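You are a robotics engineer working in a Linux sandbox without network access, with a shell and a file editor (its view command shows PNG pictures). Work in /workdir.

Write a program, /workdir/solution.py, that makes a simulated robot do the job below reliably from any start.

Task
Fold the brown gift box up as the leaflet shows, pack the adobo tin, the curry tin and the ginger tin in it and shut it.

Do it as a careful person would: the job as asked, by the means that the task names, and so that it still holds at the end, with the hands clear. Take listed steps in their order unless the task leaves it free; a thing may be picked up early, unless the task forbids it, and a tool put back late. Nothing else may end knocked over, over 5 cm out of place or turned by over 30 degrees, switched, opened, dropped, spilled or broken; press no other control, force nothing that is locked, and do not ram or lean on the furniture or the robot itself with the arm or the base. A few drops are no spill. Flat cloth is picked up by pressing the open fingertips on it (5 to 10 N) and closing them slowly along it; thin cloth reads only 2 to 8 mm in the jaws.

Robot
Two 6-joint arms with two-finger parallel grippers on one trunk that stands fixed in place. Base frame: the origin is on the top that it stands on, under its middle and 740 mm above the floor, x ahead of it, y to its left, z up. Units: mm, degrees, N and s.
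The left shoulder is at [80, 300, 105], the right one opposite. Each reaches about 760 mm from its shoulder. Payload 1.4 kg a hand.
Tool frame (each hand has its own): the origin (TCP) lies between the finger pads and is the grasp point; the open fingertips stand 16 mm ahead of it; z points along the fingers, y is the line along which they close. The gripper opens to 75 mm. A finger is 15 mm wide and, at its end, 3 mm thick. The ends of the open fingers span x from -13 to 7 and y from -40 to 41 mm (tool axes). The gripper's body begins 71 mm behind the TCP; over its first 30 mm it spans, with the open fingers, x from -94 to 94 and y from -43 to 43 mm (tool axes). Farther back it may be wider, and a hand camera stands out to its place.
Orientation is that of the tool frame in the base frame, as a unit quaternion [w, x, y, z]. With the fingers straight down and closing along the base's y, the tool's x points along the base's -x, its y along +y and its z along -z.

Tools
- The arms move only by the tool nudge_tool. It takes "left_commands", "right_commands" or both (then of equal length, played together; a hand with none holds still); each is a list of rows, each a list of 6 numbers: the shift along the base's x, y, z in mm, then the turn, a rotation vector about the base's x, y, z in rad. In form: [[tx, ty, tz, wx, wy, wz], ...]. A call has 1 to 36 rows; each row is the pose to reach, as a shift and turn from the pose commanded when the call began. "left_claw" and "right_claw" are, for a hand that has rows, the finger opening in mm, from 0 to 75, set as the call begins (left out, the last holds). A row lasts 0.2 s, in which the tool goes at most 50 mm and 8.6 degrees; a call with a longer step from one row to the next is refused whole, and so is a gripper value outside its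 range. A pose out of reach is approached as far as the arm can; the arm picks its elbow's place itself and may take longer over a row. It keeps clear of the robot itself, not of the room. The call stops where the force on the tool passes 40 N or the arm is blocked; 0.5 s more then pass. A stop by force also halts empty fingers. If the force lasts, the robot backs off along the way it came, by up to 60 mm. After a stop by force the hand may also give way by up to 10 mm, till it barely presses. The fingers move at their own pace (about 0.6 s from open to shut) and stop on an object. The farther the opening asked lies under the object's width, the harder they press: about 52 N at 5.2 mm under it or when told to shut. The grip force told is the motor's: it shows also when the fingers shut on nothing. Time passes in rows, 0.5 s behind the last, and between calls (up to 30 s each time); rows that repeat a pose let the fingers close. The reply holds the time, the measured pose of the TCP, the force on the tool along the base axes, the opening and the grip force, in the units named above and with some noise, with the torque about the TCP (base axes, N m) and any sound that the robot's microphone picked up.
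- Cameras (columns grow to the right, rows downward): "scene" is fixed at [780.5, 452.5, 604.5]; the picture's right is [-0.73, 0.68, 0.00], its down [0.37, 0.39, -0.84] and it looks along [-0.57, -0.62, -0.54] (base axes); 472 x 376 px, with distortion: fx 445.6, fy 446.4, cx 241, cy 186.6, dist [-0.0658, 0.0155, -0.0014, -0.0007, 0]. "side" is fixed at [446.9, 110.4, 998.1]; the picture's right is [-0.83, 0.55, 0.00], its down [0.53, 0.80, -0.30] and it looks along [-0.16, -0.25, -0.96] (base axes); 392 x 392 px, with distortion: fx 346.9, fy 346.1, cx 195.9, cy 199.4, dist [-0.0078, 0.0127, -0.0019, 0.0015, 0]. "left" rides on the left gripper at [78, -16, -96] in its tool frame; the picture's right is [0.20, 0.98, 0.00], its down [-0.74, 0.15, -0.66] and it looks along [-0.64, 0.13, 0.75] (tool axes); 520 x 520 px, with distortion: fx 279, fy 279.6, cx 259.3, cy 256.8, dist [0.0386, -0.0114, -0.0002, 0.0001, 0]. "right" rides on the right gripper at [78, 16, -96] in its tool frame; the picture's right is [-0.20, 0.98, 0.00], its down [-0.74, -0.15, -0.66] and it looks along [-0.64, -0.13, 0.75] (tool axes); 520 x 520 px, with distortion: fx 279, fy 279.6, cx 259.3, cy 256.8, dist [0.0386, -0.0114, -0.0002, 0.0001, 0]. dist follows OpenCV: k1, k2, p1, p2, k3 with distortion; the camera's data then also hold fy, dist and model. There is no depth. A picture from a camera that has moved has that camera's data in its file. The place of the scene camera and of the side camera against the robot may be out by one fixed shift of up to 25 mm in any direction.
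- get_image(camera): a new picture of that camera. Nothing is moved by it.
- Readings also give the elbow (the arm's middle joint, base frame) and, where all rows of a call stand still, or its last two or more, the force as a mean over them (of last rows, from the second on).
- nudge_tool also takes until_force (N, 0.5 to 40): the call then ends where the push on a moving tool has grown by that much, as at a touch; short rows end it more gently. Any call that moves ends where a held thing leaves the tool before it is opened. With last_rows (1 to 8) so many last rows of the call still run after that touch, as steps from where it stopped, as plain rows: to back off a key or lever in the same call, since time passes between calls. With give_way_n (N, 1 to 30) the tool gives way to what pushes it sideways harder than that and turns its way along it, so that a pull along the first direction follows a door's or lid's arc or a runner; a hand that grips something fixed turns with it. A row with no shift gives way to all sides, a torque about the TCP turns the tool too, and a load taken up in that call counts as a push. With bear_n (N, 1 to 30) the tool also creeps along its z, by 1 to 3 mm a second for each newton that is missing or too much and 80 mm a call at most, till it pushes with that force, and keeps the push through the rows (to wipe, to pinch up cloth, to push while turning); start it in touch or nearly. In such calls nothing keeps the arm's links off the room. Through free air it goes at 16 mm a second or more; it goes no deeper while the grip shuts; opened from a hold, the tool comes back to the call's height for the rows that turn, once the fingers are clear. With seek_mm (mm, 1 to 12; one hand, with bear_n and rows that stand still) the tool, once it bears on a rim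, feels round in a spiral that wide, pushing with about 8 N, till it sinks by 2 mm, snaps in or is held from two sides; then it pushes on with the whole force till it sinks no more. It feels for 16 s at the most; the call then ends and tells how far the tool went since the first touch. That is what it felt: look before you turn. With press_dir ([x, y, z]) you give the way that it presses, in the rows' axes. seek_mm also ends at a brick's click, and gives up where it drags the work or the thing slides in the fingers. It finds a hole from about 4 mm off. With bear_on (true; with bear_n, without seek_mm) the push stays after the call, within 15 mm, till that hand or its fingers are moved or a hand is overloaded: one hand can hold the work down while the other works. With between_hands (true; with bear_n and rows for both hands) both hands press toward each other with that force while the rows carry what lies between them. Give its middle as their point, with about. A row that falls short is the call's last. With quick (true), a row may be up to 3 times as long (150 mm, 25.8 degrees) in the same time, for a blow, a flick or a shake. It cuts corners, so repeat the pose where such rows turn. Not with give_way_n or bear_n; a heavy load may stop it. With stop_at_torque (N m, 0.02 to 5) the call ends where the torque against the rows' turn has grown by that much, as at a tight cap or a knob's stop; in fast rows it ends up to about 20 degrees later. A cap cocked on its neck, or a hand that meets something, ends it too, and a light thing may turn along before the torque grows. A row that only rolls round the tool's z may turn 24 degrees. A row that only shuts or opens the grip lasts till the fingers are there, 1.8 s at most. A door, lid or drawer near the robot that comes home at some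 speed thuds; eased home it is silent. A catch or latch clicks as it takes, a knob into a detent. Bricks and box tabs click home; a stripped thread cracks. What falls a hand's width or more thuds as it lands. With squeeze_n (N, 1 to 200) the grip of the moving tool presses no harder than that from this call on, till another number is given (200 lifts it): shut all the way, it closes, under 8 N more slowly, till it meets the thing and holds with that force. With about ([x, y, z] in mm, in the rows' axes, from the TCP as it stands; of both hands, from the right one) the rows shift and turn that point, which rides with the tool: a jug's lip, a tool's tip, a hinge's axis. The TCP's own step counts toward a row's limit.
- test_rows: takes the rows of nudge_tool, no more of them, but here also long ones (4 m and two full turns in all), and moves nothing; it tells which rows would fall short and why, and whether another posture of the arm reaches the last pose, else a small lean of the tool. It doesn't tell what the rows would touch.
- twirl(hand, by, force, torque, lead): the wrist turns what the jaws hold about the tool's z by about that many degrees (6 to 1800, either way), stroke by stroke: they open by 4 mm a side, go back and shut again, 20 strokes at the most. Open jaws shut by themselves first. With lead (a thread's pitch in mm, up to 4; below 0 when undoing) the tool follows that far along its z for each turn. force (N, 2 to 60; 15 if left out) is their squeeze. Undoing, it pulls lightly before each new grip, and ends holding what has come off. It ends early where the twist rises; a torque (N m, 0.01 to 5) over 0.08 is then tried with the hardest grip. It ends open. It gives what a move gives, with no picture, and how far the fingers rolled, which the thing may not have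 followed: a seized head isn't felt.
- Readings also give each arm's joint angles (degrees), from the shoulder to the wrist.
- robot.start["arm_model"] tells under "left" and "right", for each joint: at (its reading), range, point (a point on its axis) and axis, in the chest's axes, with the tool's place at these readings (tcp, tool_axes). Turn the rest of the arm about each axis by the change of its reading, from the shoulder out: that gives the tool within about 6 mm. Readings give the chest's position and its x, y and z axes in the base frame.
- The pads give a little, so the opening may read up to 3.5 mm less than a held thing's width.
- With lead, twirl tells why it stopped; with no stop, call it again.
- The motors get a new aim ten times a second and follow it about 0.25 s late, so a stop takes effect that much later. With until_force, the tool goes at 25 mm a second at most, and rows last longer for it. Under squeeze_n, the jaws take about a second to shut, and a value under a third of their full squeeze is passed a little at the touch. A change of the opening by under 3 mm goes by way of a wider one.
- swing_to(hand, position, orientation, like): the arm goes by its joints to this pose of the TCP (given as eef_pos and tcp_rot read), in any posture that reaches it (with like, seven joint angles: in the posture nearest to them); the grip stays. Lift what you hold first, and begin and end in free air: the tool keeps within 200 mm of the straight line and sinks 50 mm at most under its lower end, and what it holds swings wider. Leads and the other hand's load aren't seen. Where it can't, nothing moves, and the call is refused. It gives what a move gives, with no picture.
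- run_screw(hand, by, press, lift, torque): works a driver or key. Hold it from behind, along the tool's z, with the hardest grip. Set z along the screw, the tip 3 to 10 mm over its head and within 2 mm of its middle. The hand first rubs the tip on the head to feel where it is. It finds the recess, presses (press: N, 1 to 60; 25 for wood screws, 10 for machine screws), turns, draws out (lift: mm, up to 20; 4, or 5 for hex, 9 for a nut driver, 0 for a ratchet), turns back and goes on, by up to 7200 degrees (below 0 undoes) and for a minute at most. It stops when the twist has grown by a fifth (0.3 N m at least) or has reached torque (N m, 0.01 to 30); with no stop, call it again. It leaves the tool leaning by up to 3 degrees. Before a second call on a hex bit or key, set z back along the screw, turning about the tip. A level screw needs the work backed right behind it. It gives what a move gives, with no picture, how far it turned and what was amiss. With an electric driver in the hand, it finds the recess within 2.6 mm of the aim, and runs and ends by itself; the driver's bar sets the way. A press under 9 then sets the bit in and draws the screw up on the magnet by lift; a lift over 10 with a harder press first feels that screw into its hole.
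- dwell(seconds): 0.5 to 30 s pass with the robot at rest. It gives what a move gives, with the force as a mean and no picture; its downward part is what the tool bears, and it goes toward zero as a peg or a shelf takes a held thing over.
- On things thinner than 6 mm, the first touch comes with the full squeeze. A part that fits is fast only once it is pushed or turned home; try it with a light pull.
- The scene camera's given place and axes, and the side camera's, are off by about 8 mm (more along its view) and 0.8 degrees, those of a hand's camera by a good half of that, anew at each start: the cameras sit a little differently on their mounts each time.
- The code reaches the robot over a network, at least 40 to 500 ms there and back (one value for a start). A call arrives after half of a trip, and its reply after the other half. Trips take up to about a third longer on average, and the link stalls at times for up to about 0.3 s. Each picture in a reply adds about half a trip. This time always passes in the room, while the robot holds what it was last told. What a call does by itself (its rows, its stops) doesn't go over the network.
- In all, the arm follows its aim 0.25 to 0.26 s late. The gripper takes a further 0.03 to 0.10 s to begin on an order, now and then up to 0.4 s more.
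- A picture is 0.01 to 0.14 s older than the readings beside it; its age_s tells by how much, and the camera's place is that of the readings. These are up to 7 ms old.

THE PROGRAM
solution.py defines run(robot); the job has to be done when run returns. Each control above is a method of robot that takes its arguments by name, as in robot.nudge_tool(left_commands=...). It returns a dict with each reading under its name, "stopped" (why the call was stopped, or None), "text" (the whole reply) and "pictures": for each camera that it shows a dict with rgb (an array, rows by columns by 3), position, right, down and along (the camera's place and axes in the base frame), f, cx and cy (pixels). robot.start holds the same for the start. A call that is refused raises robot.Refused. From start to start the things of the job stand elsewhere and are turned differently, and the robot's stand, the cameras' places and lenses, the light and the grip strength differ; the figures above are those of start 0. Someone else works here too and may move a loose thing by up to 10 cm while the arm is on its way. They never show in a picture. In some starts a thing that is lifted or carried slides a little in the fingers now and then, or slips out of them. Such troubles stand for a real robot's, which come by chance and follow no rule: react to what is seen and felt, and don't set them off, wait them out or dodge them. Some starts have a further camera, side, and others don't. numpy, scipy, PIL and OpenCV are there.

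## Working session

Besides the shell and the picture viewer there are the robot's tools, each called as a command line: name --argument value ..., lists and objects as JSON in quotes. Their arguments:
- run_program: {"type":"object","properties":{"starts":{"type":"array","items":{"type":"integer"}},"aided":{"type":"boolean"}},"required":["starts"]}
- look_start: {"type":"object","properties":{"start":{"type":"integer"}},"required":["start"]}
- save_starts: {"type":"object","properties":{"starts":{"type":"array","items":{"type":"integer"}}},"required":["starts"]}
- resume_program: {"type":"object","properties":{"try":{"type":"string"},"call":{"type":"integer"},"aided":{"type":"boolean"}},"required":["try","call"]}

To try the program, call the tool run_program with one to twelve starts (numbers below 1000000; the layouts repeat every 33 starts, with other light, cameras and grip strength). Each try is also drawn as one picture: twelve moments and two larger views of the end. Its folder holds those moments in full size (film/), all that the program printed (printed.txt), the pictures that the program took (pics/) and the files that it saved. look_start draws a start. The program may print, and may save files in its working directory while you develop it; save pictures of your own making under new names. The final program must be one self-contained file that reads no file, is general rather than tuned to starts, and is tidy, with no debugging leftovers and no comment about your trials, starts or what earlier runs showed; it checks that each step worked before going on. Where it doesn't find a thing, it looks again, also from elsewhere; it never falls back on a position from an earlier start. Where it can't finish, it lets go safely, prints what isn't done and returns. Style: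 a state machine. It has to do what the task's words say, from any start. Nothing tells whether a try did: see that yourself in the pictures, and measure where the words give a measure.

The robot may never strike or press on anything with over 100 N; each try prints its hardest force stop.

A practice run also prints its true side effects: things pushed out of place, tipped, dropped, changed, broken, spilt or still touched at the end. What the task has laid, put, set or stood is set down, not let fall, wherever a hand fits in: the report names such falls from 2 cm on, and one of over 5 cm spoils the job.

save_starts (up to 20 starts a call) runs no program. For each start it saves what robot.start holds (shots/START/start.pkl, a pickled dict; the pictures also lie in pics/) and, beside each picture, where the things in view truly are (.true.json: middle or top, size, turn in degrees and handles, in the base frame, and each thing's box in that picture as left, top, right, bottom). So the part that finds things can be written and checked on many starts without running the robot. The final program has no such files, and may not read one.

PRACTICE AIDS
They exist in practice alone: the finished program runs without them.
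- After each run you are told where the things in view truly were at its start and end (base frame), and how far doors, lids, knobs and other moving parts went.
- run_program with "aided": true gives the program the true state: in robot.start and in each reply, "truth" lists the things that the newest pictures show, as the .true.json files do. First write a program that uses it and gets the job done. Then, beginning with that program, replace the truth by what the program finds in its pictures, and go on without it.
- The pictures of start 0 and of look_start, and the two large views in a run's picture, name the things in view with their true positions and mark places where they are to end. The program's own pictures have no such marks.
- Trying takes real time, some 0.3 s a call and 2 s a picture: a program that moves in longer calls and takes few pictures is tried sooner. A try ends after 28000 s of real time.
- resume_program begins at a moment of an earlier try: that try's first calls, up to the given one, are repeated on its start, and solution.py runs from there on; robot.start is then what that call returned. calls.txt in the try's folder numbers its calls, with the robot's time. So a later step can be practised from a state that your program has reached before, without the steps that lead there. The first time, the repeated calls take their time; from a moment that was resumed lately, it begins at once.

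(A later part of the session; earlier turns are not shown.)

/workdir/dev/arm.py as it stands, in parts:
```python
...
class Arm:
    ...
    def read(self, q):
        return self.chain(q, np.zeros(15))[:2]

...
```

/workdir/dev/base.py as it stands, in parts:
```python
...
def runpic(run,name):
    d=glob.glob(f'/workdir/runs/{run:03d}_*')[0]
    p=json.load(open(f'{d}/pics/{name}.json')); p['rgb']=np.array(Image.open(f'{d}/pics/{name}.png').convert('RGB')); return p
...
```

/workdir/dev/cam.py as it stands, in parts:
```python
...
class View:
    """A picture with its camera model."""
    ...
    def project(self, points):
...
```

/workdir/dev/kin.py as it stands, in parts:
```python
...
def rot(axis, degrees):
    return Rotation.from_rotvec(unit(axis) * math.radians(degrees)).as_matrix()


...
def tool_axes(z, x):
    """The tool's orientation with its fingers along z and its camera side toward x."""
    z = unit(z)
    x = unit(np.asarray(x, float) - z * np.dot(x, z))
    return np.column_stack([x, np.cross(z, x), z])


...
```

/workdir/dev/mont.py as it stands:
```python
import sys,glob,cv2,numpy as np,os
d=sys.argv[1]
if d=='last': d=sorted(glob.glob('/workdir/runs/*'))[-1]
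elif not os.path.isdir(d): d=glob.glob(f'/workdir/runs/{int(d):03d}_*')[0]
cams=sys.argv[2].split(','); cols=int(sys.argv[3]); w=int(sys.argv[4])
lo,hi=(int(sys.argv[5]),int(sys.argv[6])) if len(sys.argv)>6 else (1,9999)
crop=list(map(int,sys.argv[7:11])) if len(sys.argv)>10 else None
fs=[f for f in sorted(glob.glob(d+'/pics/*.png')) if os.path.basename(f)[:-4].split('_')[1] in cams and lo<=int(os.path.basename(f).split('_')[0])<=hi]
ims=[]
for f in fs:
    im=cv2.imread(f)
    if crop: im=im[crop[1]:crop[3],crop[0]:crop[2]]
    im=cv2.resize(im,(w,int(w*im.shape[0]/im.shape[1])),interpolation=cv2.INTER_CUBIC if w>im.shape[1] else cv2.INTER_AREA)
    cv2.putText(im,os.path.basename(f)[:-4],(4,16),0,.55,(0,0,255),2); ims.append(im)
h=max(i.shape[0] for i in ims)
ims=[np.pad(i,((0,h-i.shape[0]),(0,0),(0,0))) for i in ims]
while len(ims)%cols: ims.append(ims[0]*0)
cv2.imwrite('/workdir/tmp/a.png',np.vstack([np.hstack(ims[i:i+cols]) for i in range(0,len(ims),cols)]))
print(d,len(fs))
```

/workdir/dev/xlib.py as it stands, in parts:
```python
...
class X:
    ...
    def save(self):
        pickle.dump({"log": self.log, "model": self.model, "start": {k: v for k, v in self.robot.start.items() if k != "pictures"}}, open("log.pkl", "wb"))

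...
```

```bash
cd /workdir; python3 dev/mont.py 77 left 2 700
```

```text
/workdir/runs/077_start24 4
```

View /workdir/tmp/a.png

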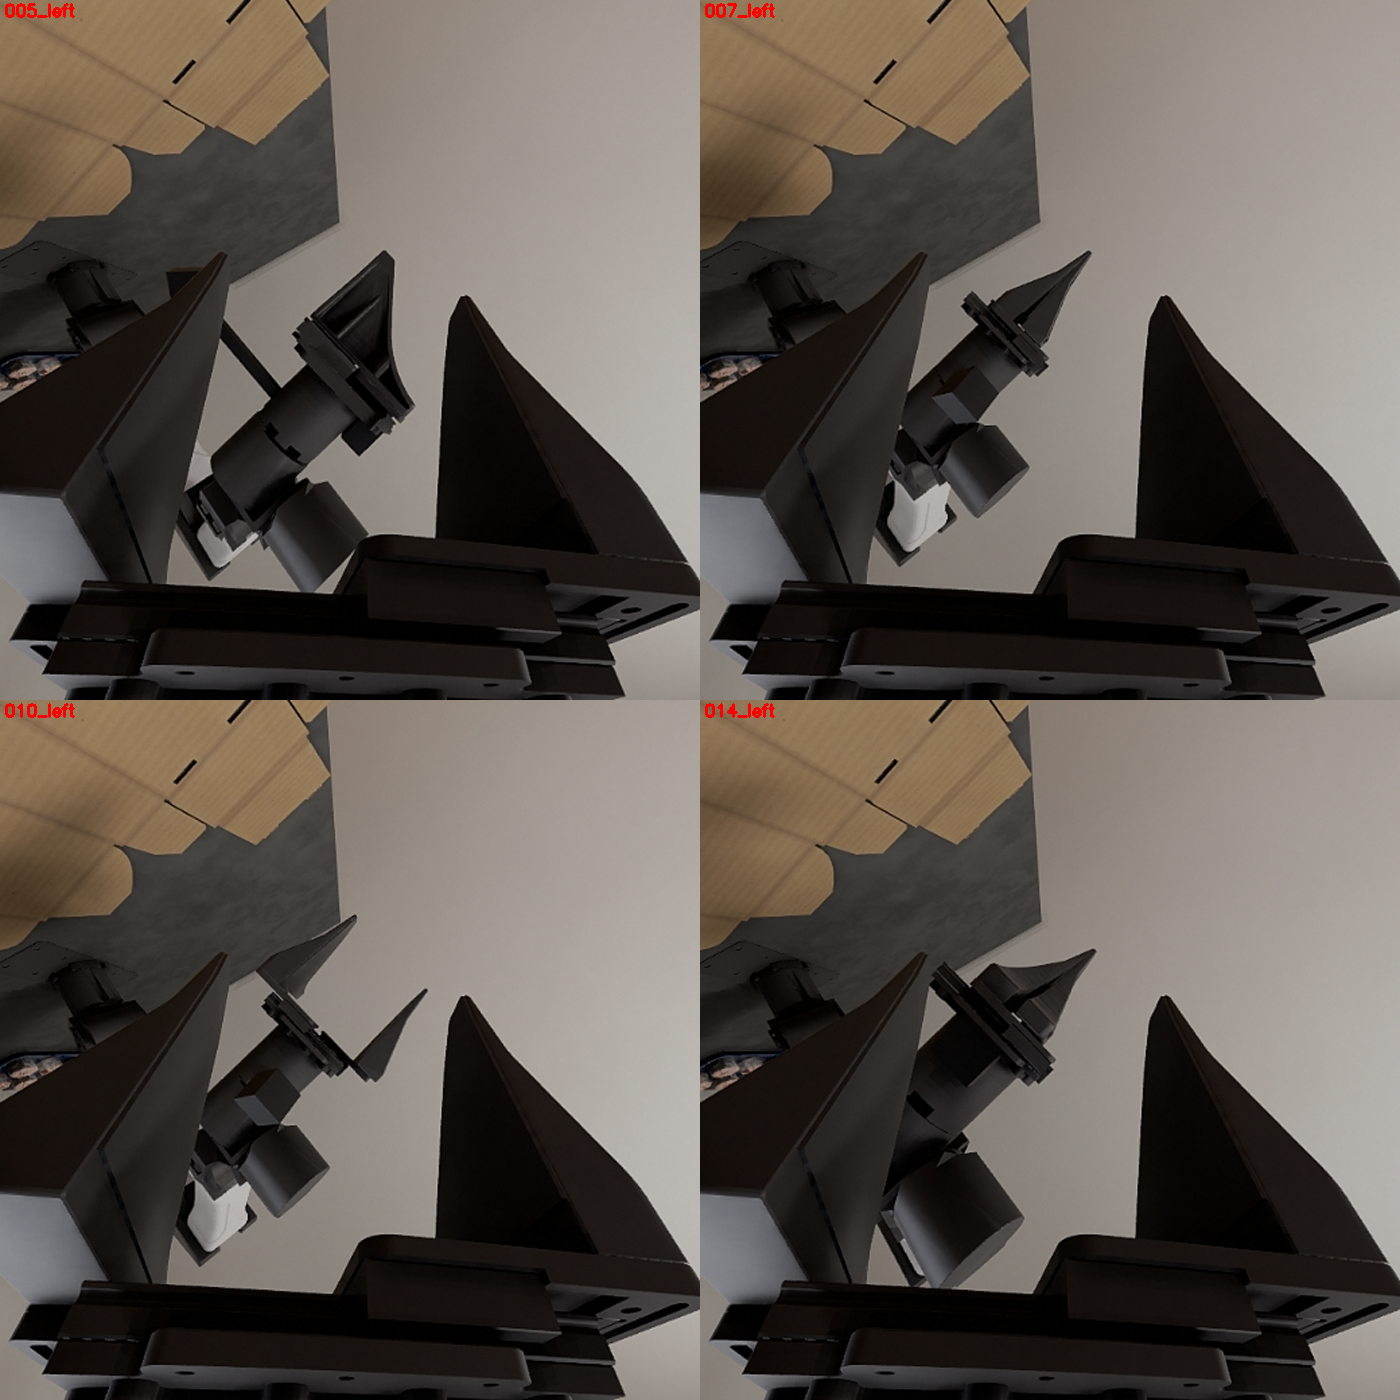

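```bash
cd /workdir; cat dev/base.py; cat dev/cam.py; cat dev/e43.py; cat dev/kin.py
```

```text
import sys,os,pickle,json,glob
exec(open('/workdir/dev/kin.py').read()); exec(open('/workdir/dev/cam.py').read())
np.set_printoptions(suppress=True,precision=1,linewidth=160)
def shot(s): return pickle.load(open(f'/workdir/shots/{s}/start.pkl','rb'))
def truth(s):
    th={}
    for f in glob.glob(f'/workdir/shots/{s}/pics/*.true.json'):
        for t in json.load(open(f))['things']: th[t['name']]=t
    return th
from PIL import Image
def runpic(run,name):
    d=glob.glob(f'/workdir/runs/{run:03d}_*')[0]
    p=json.load(open(f'{d}/pics/{name}.json')); p['rgb']=np.array(Image.open(f'{d}/pics/{name}.png').convert('RGB')); return p
def runpics(run,cam):
    d=glob.glob(f'/workdir/runs/{run:03d}_*')[0]
    return sorted(os.path.basename(f)[:-4] for f in glob.glob(f'{d}/pics/*_{cam}.png'))
def runlog(run): return pickle.load(open(glob.glob(f'/workdir/runs/{run:03d}_*')[0]+'/log.pkl','rb'))
def boxframe(x,y,yaw):
    a=np.radians(yaw); f=np.array([np.sin(a),-np.cos(a),0]); return np.array([x,y,0.]),np.column_stack([f,np.cross(UP,f),UP])
import cv2


class View:
    """A picture with its camera model."""

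    def __init__(self, picture):
        self.rgb = np.ascontiguousarray(picture["rgb"])
        self.place = np.array(picture["position"], float)
        axes = np.column_stack([picture["right"], picture["down"], picture["along"]])
        self.axes = Rotation.from_matrix(axes).as_matrix()
        self.matrix = np.array([[picture["f"], 0, picture["cx"]],
                                [0, picture.get("fy", picture["f"]), picture["cy"]], [0, 0, 1.0]])
        self.dist = np.array(picture.get("dist", np.zeros(5)), float)

    def project(self, points):
        local = (np.asarray(points, float) - self.place) @ self.axes
        depth = np.maximum(local[..., 2], 1.0)
        x, y = local[..., 0] / depth, local[..., 1] / depth
        r2 = np.minimum(x * x + y * y, 2.5)
        k1, k2, p1, p2, k3 = self.dist
        gain = 1 + r2 * (k1 + r2 * (k2 + r2 * k3))
        xd = x * gain + 2 * p1 * x * y + p2 * (r2 + 2 * x * x)
        yd = y * gain + 2 * p2 * x * y + p1 * (r2 + 2 * y * y)
        return np.stack([self.matrix[0, 0] * xd + self.matrix[0, 2], self.matrix[1, 1] * yd + self.matrix[1, 2]], -1)

    def rays(self, pixels):
        flat = cv2.undistortPoints(np.asarray(pixels, float).reshape(-1, 1, 2), self.matrix, self.dist)[:, 0]
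        return np.column_stack([flat, np.ones(len(flat))]) @ self.axes.T

    def on_plane(self, pixels, z):
        rays = self.rays(pixels)
        return self.place + rays * ((z - self.place[2]) / rays[:, 2])[:, None]
def main(x):
    N = "right"; F = "left"
    tipN = np.array([400, -60, 230.]); RN = tool_axes([1, 0.0, -0.25], [0, 0, -1])
    x.fly(N, at(tipN, RN)[:2], claw=0)
    def look(eye, target):
        best = []
        for roll in range(0, 360, 15):
            a = unit(target - eye); up = rot(a, roll) @ unit(np.cross(a, UP))
            Cw = np.column_stack([up, np.cross(a, up), a]); Ct = np.array([[.2, .98, 0], [-.74, .15, -.66], [-.64, .13, .75]]).T
            R = Rotation.from_matrix(Cw @ np.linalg.inv(Ct)).as_matrix(); p = eye - R @ [78, -16, -96]
            best.append((x.arm[F].solve(p, R)[1], roll, p, R))
        b = max(best, key=lambda t: t[0]); print(b[:2]); x.fly(F, b[2:]); x.pic(F)
    mid = tipN + RN @ [-25, 0, -70]
    look(mid + [0, 300, 0], mid)
    x.go(N, at(tipN, rot(RN[:, 2], 90) @ RN)); mid = tipN + rot(RN[:, 2], 90) @ RN @ [-25, 0, -70]; x.pic(F)
    x.claw(N, 75); x.pic(F)
    x.go(N, at(tipN, RN)); x.go(N, at(tipN, rot(RN[:, 2], -90) @ RN), claw=0); x.pic(F)
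import math
import numpy as np
from scipy.spatial.transform import Rotation

UP = np.array([0.0, 0.0, 1.0])


def unit(v):
    v = np.asarray(v, float)
    return v / np.linalg.norm(v)


def rot(axis, degrees):
    return Rotation.from_rotvec(unit(axis) * math.radians(degrees)).as_matrix()


def rotvec(matrix):
    return Rotation.from_matrix(matrix).as_rotvec()


def quat_matrix(q):
    return Rotation.from_quat([q[1], q[2], q[3], q[0]]).as_matrix()


def matrix_quat(matrix):
    x, y, z, w = Rotation.from_matrix(matrix).as_quat()
    return [float(w), float(x), float(y), float(z)]


def tool_axes(z, x):
    """The tool's orientation with its fingers along z and its camera side toward x."""
    z = unit(z)
    x = unit(np.asarray(x, float) - z * np.dot(x, z))
    return np.column_stack([x, np.cross(z, x), z])


class Chain:
    """One arm's kinematics, from the robot's own model."""
    JOINTS = (0, 1, 3, 4, 5, 6)

    def __init__(self, model, chest):
        self.at = np.array([model["at"][i] for i in self.JOINTS], float)
        self.range = np.array([model["range"][i] for i in self.JOINTS], float)
        self.point = np.array([model["point"][i] for i in self.JOINTS], float) + chest
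        self.axis = np.array([unit(model["axis"][i]) for i in self.JOINTS])
        self.tcp = np.array(model["tcp"], float) + chest
        self.tool = Rotation.from_matrix(np.array(model["tool_axes"], float).T).as_matrix()

    def forward(self, q):
        turn, shift = np.eye(3), np.zeros(3)
        points, axes = [], []
        for i in range(6):
            points.append(turn @ self.point[i] + shift)
            axes.append(turn @ self.axis[i])
            step = rot(axes[-1], q[i] - self.at[i])
            turn, shift = step @ turn, step @ (shift - points[-1]) + points[-1]
        return turn @ self.tcp + shift, turn @ self.tool, np.array(points), np.array(axes)

    def inverse(self, p, r, q=None):
        q = (self.at if q is None else np.array(q, float)).copy()
        for _ in range(60):
            fp, fr, points, axes = self.forward(q)
            error = np.r_[p - fp, 200 * rotvec(r @ fr.T)]
            if np.linalg.norm(error) < 0.05:
                break
            jac = np.vstack([np.cross(axes, fp - points).T, 200 * axes.T])
            step = np.degrees(np.linalg.solve(jac.T @ jac + 20 * np.eye(6), jac.T @ error))
            q = np.clip(q + step * min(1, 20 / max(1e-9, abs(step).max())), *self.range.T)
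        return q, float(np.linalg.norm(error))
```

```bash
cd /workdir; cat dev/xlib.py; cat dev/arm.py
```

```text
import pickle
np.set_printoptions(suppress=True, precision=1, linewidth=200)
HANDS = ("left", "right")
TIP = np.array([0, 0, 16.])
KP = np.array([80, 80, 80, 10, 10, 10.])
FOOT = {"left": np.array([60, 300, 0.]), "right": np.array([60, -300, 0.])}
def radial(h, p): return unit((p - FOOT[h]) * [1, 1, 0])
BAND = np.array([0.35, 1.05, 0.85, 0.75, 0.7, 0.75])
CAL = {'right': [1.47, -0.12, 1.0, 2.63, 3.02, -1.03, 18.63, 2.54, -1.07, -0.46, -0.63, 0.93, 0.42, -2.54, 0.0], 'left': [-0.44, 0.39, 0.34, 1.38, 0.18, 0.33, 6.51, -1.42, -1.58, 0.35, -0.65, -0.71, 0.08, -1.63, -0.0]}


def blend(a, b, t):
    return a[0] + (b[0] - a[0]) * t, Rotation.from_rotvec(rotvec(b[1] @ a[1].T) * t).as_matrix() @ a[1]


def six(f):
    return np.r_[f, np.zeros(6 - len(f))]


class Unreachable(Exception):
    pass


class X:
    def __init__(self, robot, state=None, model=None):
        self.robot = robot
        self.now = robot.start
        self.model = model or robot.start["arm_model"]
        self.arm = {h: Arm(self.model[h], np.array([0, 0, 105.])) for h in HANDS}
        for h in HANDS:
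            self.arm[h].error = np.array(CAL[h])
        self.truth, self.log, self.n = {}, [], 0
        self.take(robot.start)
        self.sent = {h: self.q(h) for h in HANDS}
        self.goal = {h: self.q(h) for h in HANDS}
        self.lead = {h: np.zeros(6) for h in HANDS}
        self.push = {h: np.zeros(3) for h in HANDS}
        if state:
            self.sent, self.goal, self.lead, self.push = ({h: np.array(v) for h, v in d.items()} for d in state[:4])
            self.n = state[4]
            self.truth = state[5] if len(state) > 5 else {}

    def take(self, reply):
        if "left_eef_pos" in reply:
            self.now = reply
        for t in reply.get("truth", []) or []:
            self.truth[t["name"].replace("brown gift box ", "")] = t
        return reply

    def q(self, h):
        return np.array(self.now[h + "_joint angles"], float)[Arm.JOINTS]

    def pose(self, h):
        return self.arm[h].true(self.q(h))

    def aim(self, h):
        return self.arm[h].true(self.goal[h])

    def force(self, h):
        return np.array(self.now[h + "_wrist_force"], float)

    def send(self, cmds, claws=None, **kw):
        n = max(len(c) for c in cmds.values())
        cmds = {h: np.array([self.sent[h]] + (list(c) + [c[-1]] * n)[:n]) for h, c in cmds.items()}
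        parts = np.ones(n)
        for h, c in cmds.items():
            p, r = self.arm[h].read(c)
            parts = np.maximum(parts, np.ceil(np.maximum(np.linalg.norm(np.diff(p, axis=0), axis=1) / 46, Rotation.from_matrix(r[1:] @ r[:-1].transpose(0, 2, 1)).magnitude() / 0.14)))
        cmds = {h: [c[i] + (c[i + 1] - c[i]) * (j + 1) / parts[i] for i in range(n) for j in range(int(parts[i]))] for h, c in cmds.items()}
        n = int(parts.sum())
        for i in range(0, n, 36):
            args, ends = dict(kw), {}
            for h, c in cmds.items():
                c = np.array((list(c) + [c[-1]] * n)[i:min(n, i + 36)])
                p0, r0 = self.arm[h].read(self.sent[h])
                p, r = self.arm[h].read(c)
                args[h + "_commands"] = np.c_[p - p0, Rotation.from_matrix(r @ r0.T).as_rotvec()].tolist()
                ends[h] = c[-1]
                if claws and h in claws and i == 0:
                    args[h + "_claw"] = claws[h]
            reply = self.take(self.robot.nudge_tool(**args))
            self.sent.update(ends)
            extra = [l for l in reply["text"].split("\n") if any(w in l for w in ("short", "sound", "click", "thud", "heard", "micro"))]
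            if extra: print("   !!", self.n + 1, [e[-110:] for e in extra])
            if any("short by" in e for e in extra): self.note("nudge", reply); raise Unreachable("short")
            if reply["stopped"]:
                print("STOPPED", self.n + 1, reply["stopped"])
                for h in HANDS:
                    self.sent[h] = self.goal[h] = self.q(h); self.lead[h] = np.zeros(6); self.push[h] = np.zeros(3)
            self.note("nudge", reply)
            if reply["stopped"] and "until_force" not in kw:
                self.pic("side", "scene"); print(self.state()); raise Unreachable("stopped")
            if reply["stopped"]:
                break
        return reply

    def relax(self, h, force=None):
        q = self.q(h)
        self.goal[h], self.push[h], self.lead[h] = q, six(force if force is not None else [0, 0, 0]), np.zeros(6)
        q = q + self.bend(h, q, self.push[h])
        self.send({h: [self.sent[h] + (q - self.sent[h]) * t for t in (0.34, 0.67, 1)]})

    def expect(self, *a): pass

    def dwell(self, seconds):
        self.note("dwell", self.take(self.robot.dwell(seconds=seconds)))

    def note(self, kind, reply):
        self.n += 1
        self.log.append({"kind": kind, "n": self.n, "state": [{h: v.tolist() for h, v in d.items()} for d in (self.sent, self.goal, self.lead, self.push)] + [self.n, dict(self.truth)],
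                         "reply": {k: v for k, v in reply.items() if k != "pictures"}})

    def bend(self, h, q, force):
        if not np.any(force):
            return np.zeros(6)
        p, r = self.arm[h].true(q + np.vstack([np.zeros(6), np.eye(6) * 0.01]))
        tip = p + r @ TIP
        jac = np.c_[(tip[1:] - tip[0]) / 1000, Rotation.from_matrix(r[1:] @ r[0].T).as_rotvec()] / math.radians(0.01)
        return np.degrees(jac @ six(force) / KP)

    def playq(self, paths, claws=None, hold=2, comp=3, **kw):
        cmds = {}
        for h, qs in paths.items():
            lead, last, out = self.lead[h], self.goal[h] + self.bend(h, self.goal[h], self.push[h]), []
            for q in qs:
                self.goal[h], self.push[h] = q[:6], (q[6:] if len(q) > 6 else self.push[h])
                q = self.goal[h] + self.bend(h, self.goal[h], self.push[h])
                lead = np.clip(lead + comp * (q - last), np.minimum(-BAND, lead), np.maximum(BAND, lead))
                last = q
                out.append(q + lead)
            cmds[h] = out + out[-1:] * hold
            self.lead[h] = lead
        return self.send(cmds, claws, **kw)

    def ik(self, h, pose):
        q, room = self.arm[h].solve(np.array(pose[0], float), pose[1])
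        if room < 3:
            raise Unreachable(f"{h} {pose[0]} z={pose[1][:, 2]} q={q} room={room:.1f}")
        return q

    def route(self, h, poses, mm=25, deg=5):
        out, a, fa = [], self.aim(h), six(self.push[h])
        for b in poses:
            fb = six(b[2]) if len(b) > 2 else np.zeros(6)
            b = (np.array(b[0], float), b[1])
            n = max(1, math.ceil(np.linalg.norm(b[0] - a[0]) / mm), math.ceil(np.degrees(np.linalg.norm(rotvec(b[1] @ a[1].T))) / deg), math.ceil(np.linalg.norm((fb - fa)[:3]) / 3))
            out += [np.r_[self.ik(h, blend(a, b, (i + 1) / n)), fa + (fb - fa) * (i + 1) / n] for i in range(n)]
            a, fa = b, fb
        return out

    def jroute(self, h, qb):
        qa, n = self.goal[h], 1
        while True:
            qs = qa + (qb - qa) * np.linspace(0, 1, n + 1)[:, None]
            p, r = self.arm[h].true(qs)
            if np.linalg.norm(np.diff(p, axis=0), axis=1).max() < 30 and Rotation.from_matrix(r[1:] @ r[:-1].transpose(0, 2, 1)).magnitude().max() < 0.085:
                return list(qs[1:])
            n += 1 + n // 4

    def go(self, h, *poses, mm=25, deg=5, claw=None, **kw):
        return self.playq({h: self.route(h, poses, mm, deg)}, None if claw is None else {h: claw}, **kw)

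    def fly(self, h, pose, claw=None):
        return self.playq({h: self.jroute(h, self.ik(h, pose))}, None if claw is None else {h: claw})

    def both(self, left, right, mm=25, deg=5, claws=None, **kw):
        return self.playq({"left": self.route("left", left, mm, deg), "right": self.route("right", right, mm, deg)}, claws, **kw)

    def by(self, h, d, **kw):
        p, r = self.aim(h)
        return self.go(h, (p + np.array(d, float), r), **kw)

    def claw(self, h, gap, rows=4, **kw):
        return self.playq({h: [self.goal[h]] * rows}, {h: gap}, **kw)

    def settle(self, h, times=1):
        for _ in range(times):
            q = self.q(h); e = self.goal[h] - q; lead = self.sent[h] - q
            cmd = np.where(abs(e) < 0.12, self.sent[h], np.where(e * lead > 0.5 * BAND * abs(e), self.sent[h] + e, self.goal[h] + np.sign(e) * BAND * 0.9))
            self.lead[h] = cmd - self.goal[h]
            self.send({h: [cmd] * 3})

    def pic(self, *cams):
        for cam in cams:
            reply = self.take(self.robot.get_image(camera=cam))
            self.note("pic " + cam, reply)
        return View(reply["pictures"][cam])

    def save(self):
        pickle.dump({"log": self.log, "model": self.model, "start": {k: v for k, v in self.robot.start.items() if k != "pictures"}}, open("log.pkl", "wb"))

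    def show(self, tag, h, tip=(0, 0, 16)):
        p, r = self.pose(h); a, ar = self.aim(h); c, B = self.box()
        p, a = p + r @ tip, a + ar @ tip
        print(f"{self.n} {tag} {h[0]} tip={B.T @ (p - c)} err={B.T @ (p - a)} rot={np.degrees(B.T @ rotvec(r @ ar.T)).round()} gap={self.now[h + '_finger_gap']:.0f}", self.state())

    def state(self):
        b = self.truth["brown gift box"]
        short = lambda k: "".join(w[0] for w in k.split())
        return f"box {b['centre'][0]:.0f},{b['centre'][1]:.0f},{b['centre'][2]:.0f} y{b['yaw']:.0f} t{b['tilt']} " + " ".join(f"{short(k)}={t['now']:.0f}" for k, t in sorted(self.truth.items()) if "now" in t and abs(t["now"]) > 0.5)

    def box(self):
        b = self.truth["brown gift box"]
        yaw = math.radians(b["yaw"])
        f = np.array([math.sin(yaw), -math.cos(yaw), 0])
        return np.array([*b["centre"][:2], 0.0]), np.column_stack([f, np.cross(UP, f), UP])

    def P(self, f, u, z):
        c, B = self.box()
        return c + B @ [f, u, z]


def run(robot):
    x = X(robot, *RESUME) if "RESUME" in globals() else X(robot)
    try:
        main(x)
    except Unreachable as e:
        print("UNREACHABLE", e)
    finally:
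        x.save()


def hold(x, h, f, u, lean=0.4, force=15, toward=None):
    p = x.P(f, u, 3); rad = radial(h, p); R = tool_axes(-UP + lean * (rad if toward is None else toward), -rad); p = p - R @ TIP
    x.fly(h, (p + UP * 90, R), claw=0); x.go(h, (p + UP * 12, R)); x.go(h, (p, R), (p, R, -UP * force), mm=6)


def turn_about(index, radians):
    """Rotations about a coordinate axis, one for each angle."""
    radians = np.asarray(radians, float)
    out = np.zeros(radians.shape + (3, 3))
    a, b = (index + 1) % 3, (index + 2) % 3
    out[..., index, index] = 1
    out[..., a, a] = out[..., b, b] = np.cos(radians)
    out[..., b, a] = np.sin(radians)
    out[..., a, b] = -out[..., b, a]
    return out


class Arm:
    """Closed-form kinematics of one arm, as it is read and, with the calibration, as it truly stands."""
    JOINTS = [0, 1, 3, 4, 5, 6]
    STRAIGHT = np.array([0, 0, 90, 0, 90, 0.0])
    TOOL = np.array([[0, 0, 1], [0, 1, 0], [-1, 0, 0.0]])

    def __init__(self, model, chest):
        at = np.array(model["at"], float)[self.JOINTS]
        self.limits = np.array(model["range"], float)[self.JOINTS]
        points = np.vstack([np.array(model["point"], float)[self.JOINTS], model["tcp"]]) + chest
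        axes = np.array(model["axis"], float)[self.JOINTS]
        for i in range(6):
            step = rot(axes[i], self.STRAIGHT[i] - at[i])
            points[i:] = (points[i:] - points[i]) @ step.T + points[i]
            axes[i:] = axes[i:] @ step.T
        self.sign = np.sign(axes[range(6), [2, 1, 1, 1, 2, 0]])
        self.foot = points[0] * [1, 1, 0]
        flat = (points - self.foot) * [1, 0, 1]
        wrist = np.array([flat[4, 0], 0, flat[5, 2]])
        self.shoulder = flat[1]
        self.links = np.array([flat[2] - flat[1], flat[3] - flat[2], wrist - flat[3], flat[6] - wrist])
        self.error = np.zeros(15)

    def chain(self, q, error=None):
        """The tool's place and axes, and the shoulder, elbow, forearm end and wrist, for joint readings q."""
        error = self.error if error is None else error
        a = np.radians((np.asarray(q, float) + error[:6] - self.STRAIGHT) * self.sign)
        frame = turn_about(0, math.radians(error[9])) @ turn_about(1, math.radians(error[10])) @ turn_about(2, a[..., 0])
        points = [self.foot + error[6:9] + frame @ self.shoulder]
        for i in range(3):
            frame = frame @ turn_about(1, a[..., i + 1])
            points.append(points[-1] + frame @ self.links[i])
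        frame = frame @ turn_about(2, a[..., 4]) @ turn_about(0, a[..., 5])
        axes = frame @ self.TOOL
        return points[-1] + frame @ self.links[3] + axes @ error[11:14], axes, np.stack(points, -2)

    def true(self, q):
        return self.chain(q)[:2]

    def read(self, q):
        return self.chain(q, np.zeros(15))[:2]

    def solve(self, place, axes, error=None):
        """Joint readings for a tool pose, and the room in degrees that they leave to the limits."""
        error = self.error if error is None else error
        lean = turn_about(0, math.radians(error[9])) @ turn_about(1, math.radians(error[10]))
        wrist = (place - axes @ (error[11:14] + self.TOOL.T @ self.links[3]) - self.foot - error[6:9]) @ lean
        yaw = np.arctan2(wrist[..., 1], wrist[..., 0])
        frame = turn_about(2, -yaw) @ lean.T @ axes @ self.TOOL.T
        side = np.arcsin(np.clip(frame[..., 1, 0], -1, 1))
        pitch = np.arctan2(-frame[..., 2, 0], frame[..., 0, 0])
        roll = np.arctan2(-frame[..., 1, 2], frame[..., 1, 1])
        pitch = np.where(pitch < -2, pitch + 2 * np.pi, pitch)
        upper, fore, last = self.links[:3, 0] + 1j * self.links[:3, 2]
        span = (np.hypot(wrist[..., 0], wrist[..., 1]) - self.shoulder[0] + 1j * (wrist[..., 2] - self.shoulder[2])
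                - last * np.exp(-1j * pitch))
        cosine = (abs(span) ** 2 - abs(upper) ** 2 - abs(fore) ** 2) / (2 * abs(upper) * abs(fore))
        elbow = np.arccos(np.clip(cosine, -1, 1)) + np.angle(fore / upper)
        lift = -np.angle(span / (upper + fore * np.exp(-1j * elbow)))
        a = np.stack([yaw, lift, elbow, pitch - lift - elbow, side, roll], -1)
        q = np.degrees(a) * self.sign + self.STRAIGHT - error[:6]
        room = np.minimum(q - self.limits[:, 0], self.limits[:, 1] - q).min(-1)
        return q, np.minimum(room, 200 * (0.97 - cosine))
```

```bash
cd /workdir; cat > tmp/go.py <<'E'
exec(open('/workdir/dev/base.py').read())
tipN=np.array([400,-60,230.]);RN=tool_axes([1,0,-.25],[0,0,-1])
from PIL import ImageDraw
outs=[]
for name,R,plane,off in (('005_left',RN,1,0),('007_left',rot(RN[:,2],90)@RN,0,-20),('010_left',rot(RN[:,2],90)@RN,0,-20),('014_left',rot(RN[:,2],-90)@RN,0,-44)):
    v=View(runpic(77,name))
    a=np.arange(-130,130,.4); z=np.arange(30,-260,-.4)
    A,Z=np.meshgrid(a,z)
    P=np.zeros(A.shape+(3,)); P[...,2]=Z; P[...,1-plane]=A; P[...,plane]=off
    px=v.project(tipN+P@R.T).astype(np.float32)
    im=cv2.remap(v.rgb,px[...,0],px[...,1],cv2.INTER_CUBIC)
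    im=(255*(im/255.)**.55).astype(np.uint8)
    for g in range(-120,130,20): im[:,int((g+130)/.4)]=(255,0,0) if g==0 else (90,140,255)
    for g in range(20,-260,-20): im[int((30-g)/.4)]=(255,0,0) if g==0 else (90,140,255)
    outs.append(im)
Image.fromarray(np.vstack([np.hstack(outs[:2]),np.hstack(outs[2:])])).save('tmp/a.png')
E
python3 tmp/go.py
```

```text
(no output)
```

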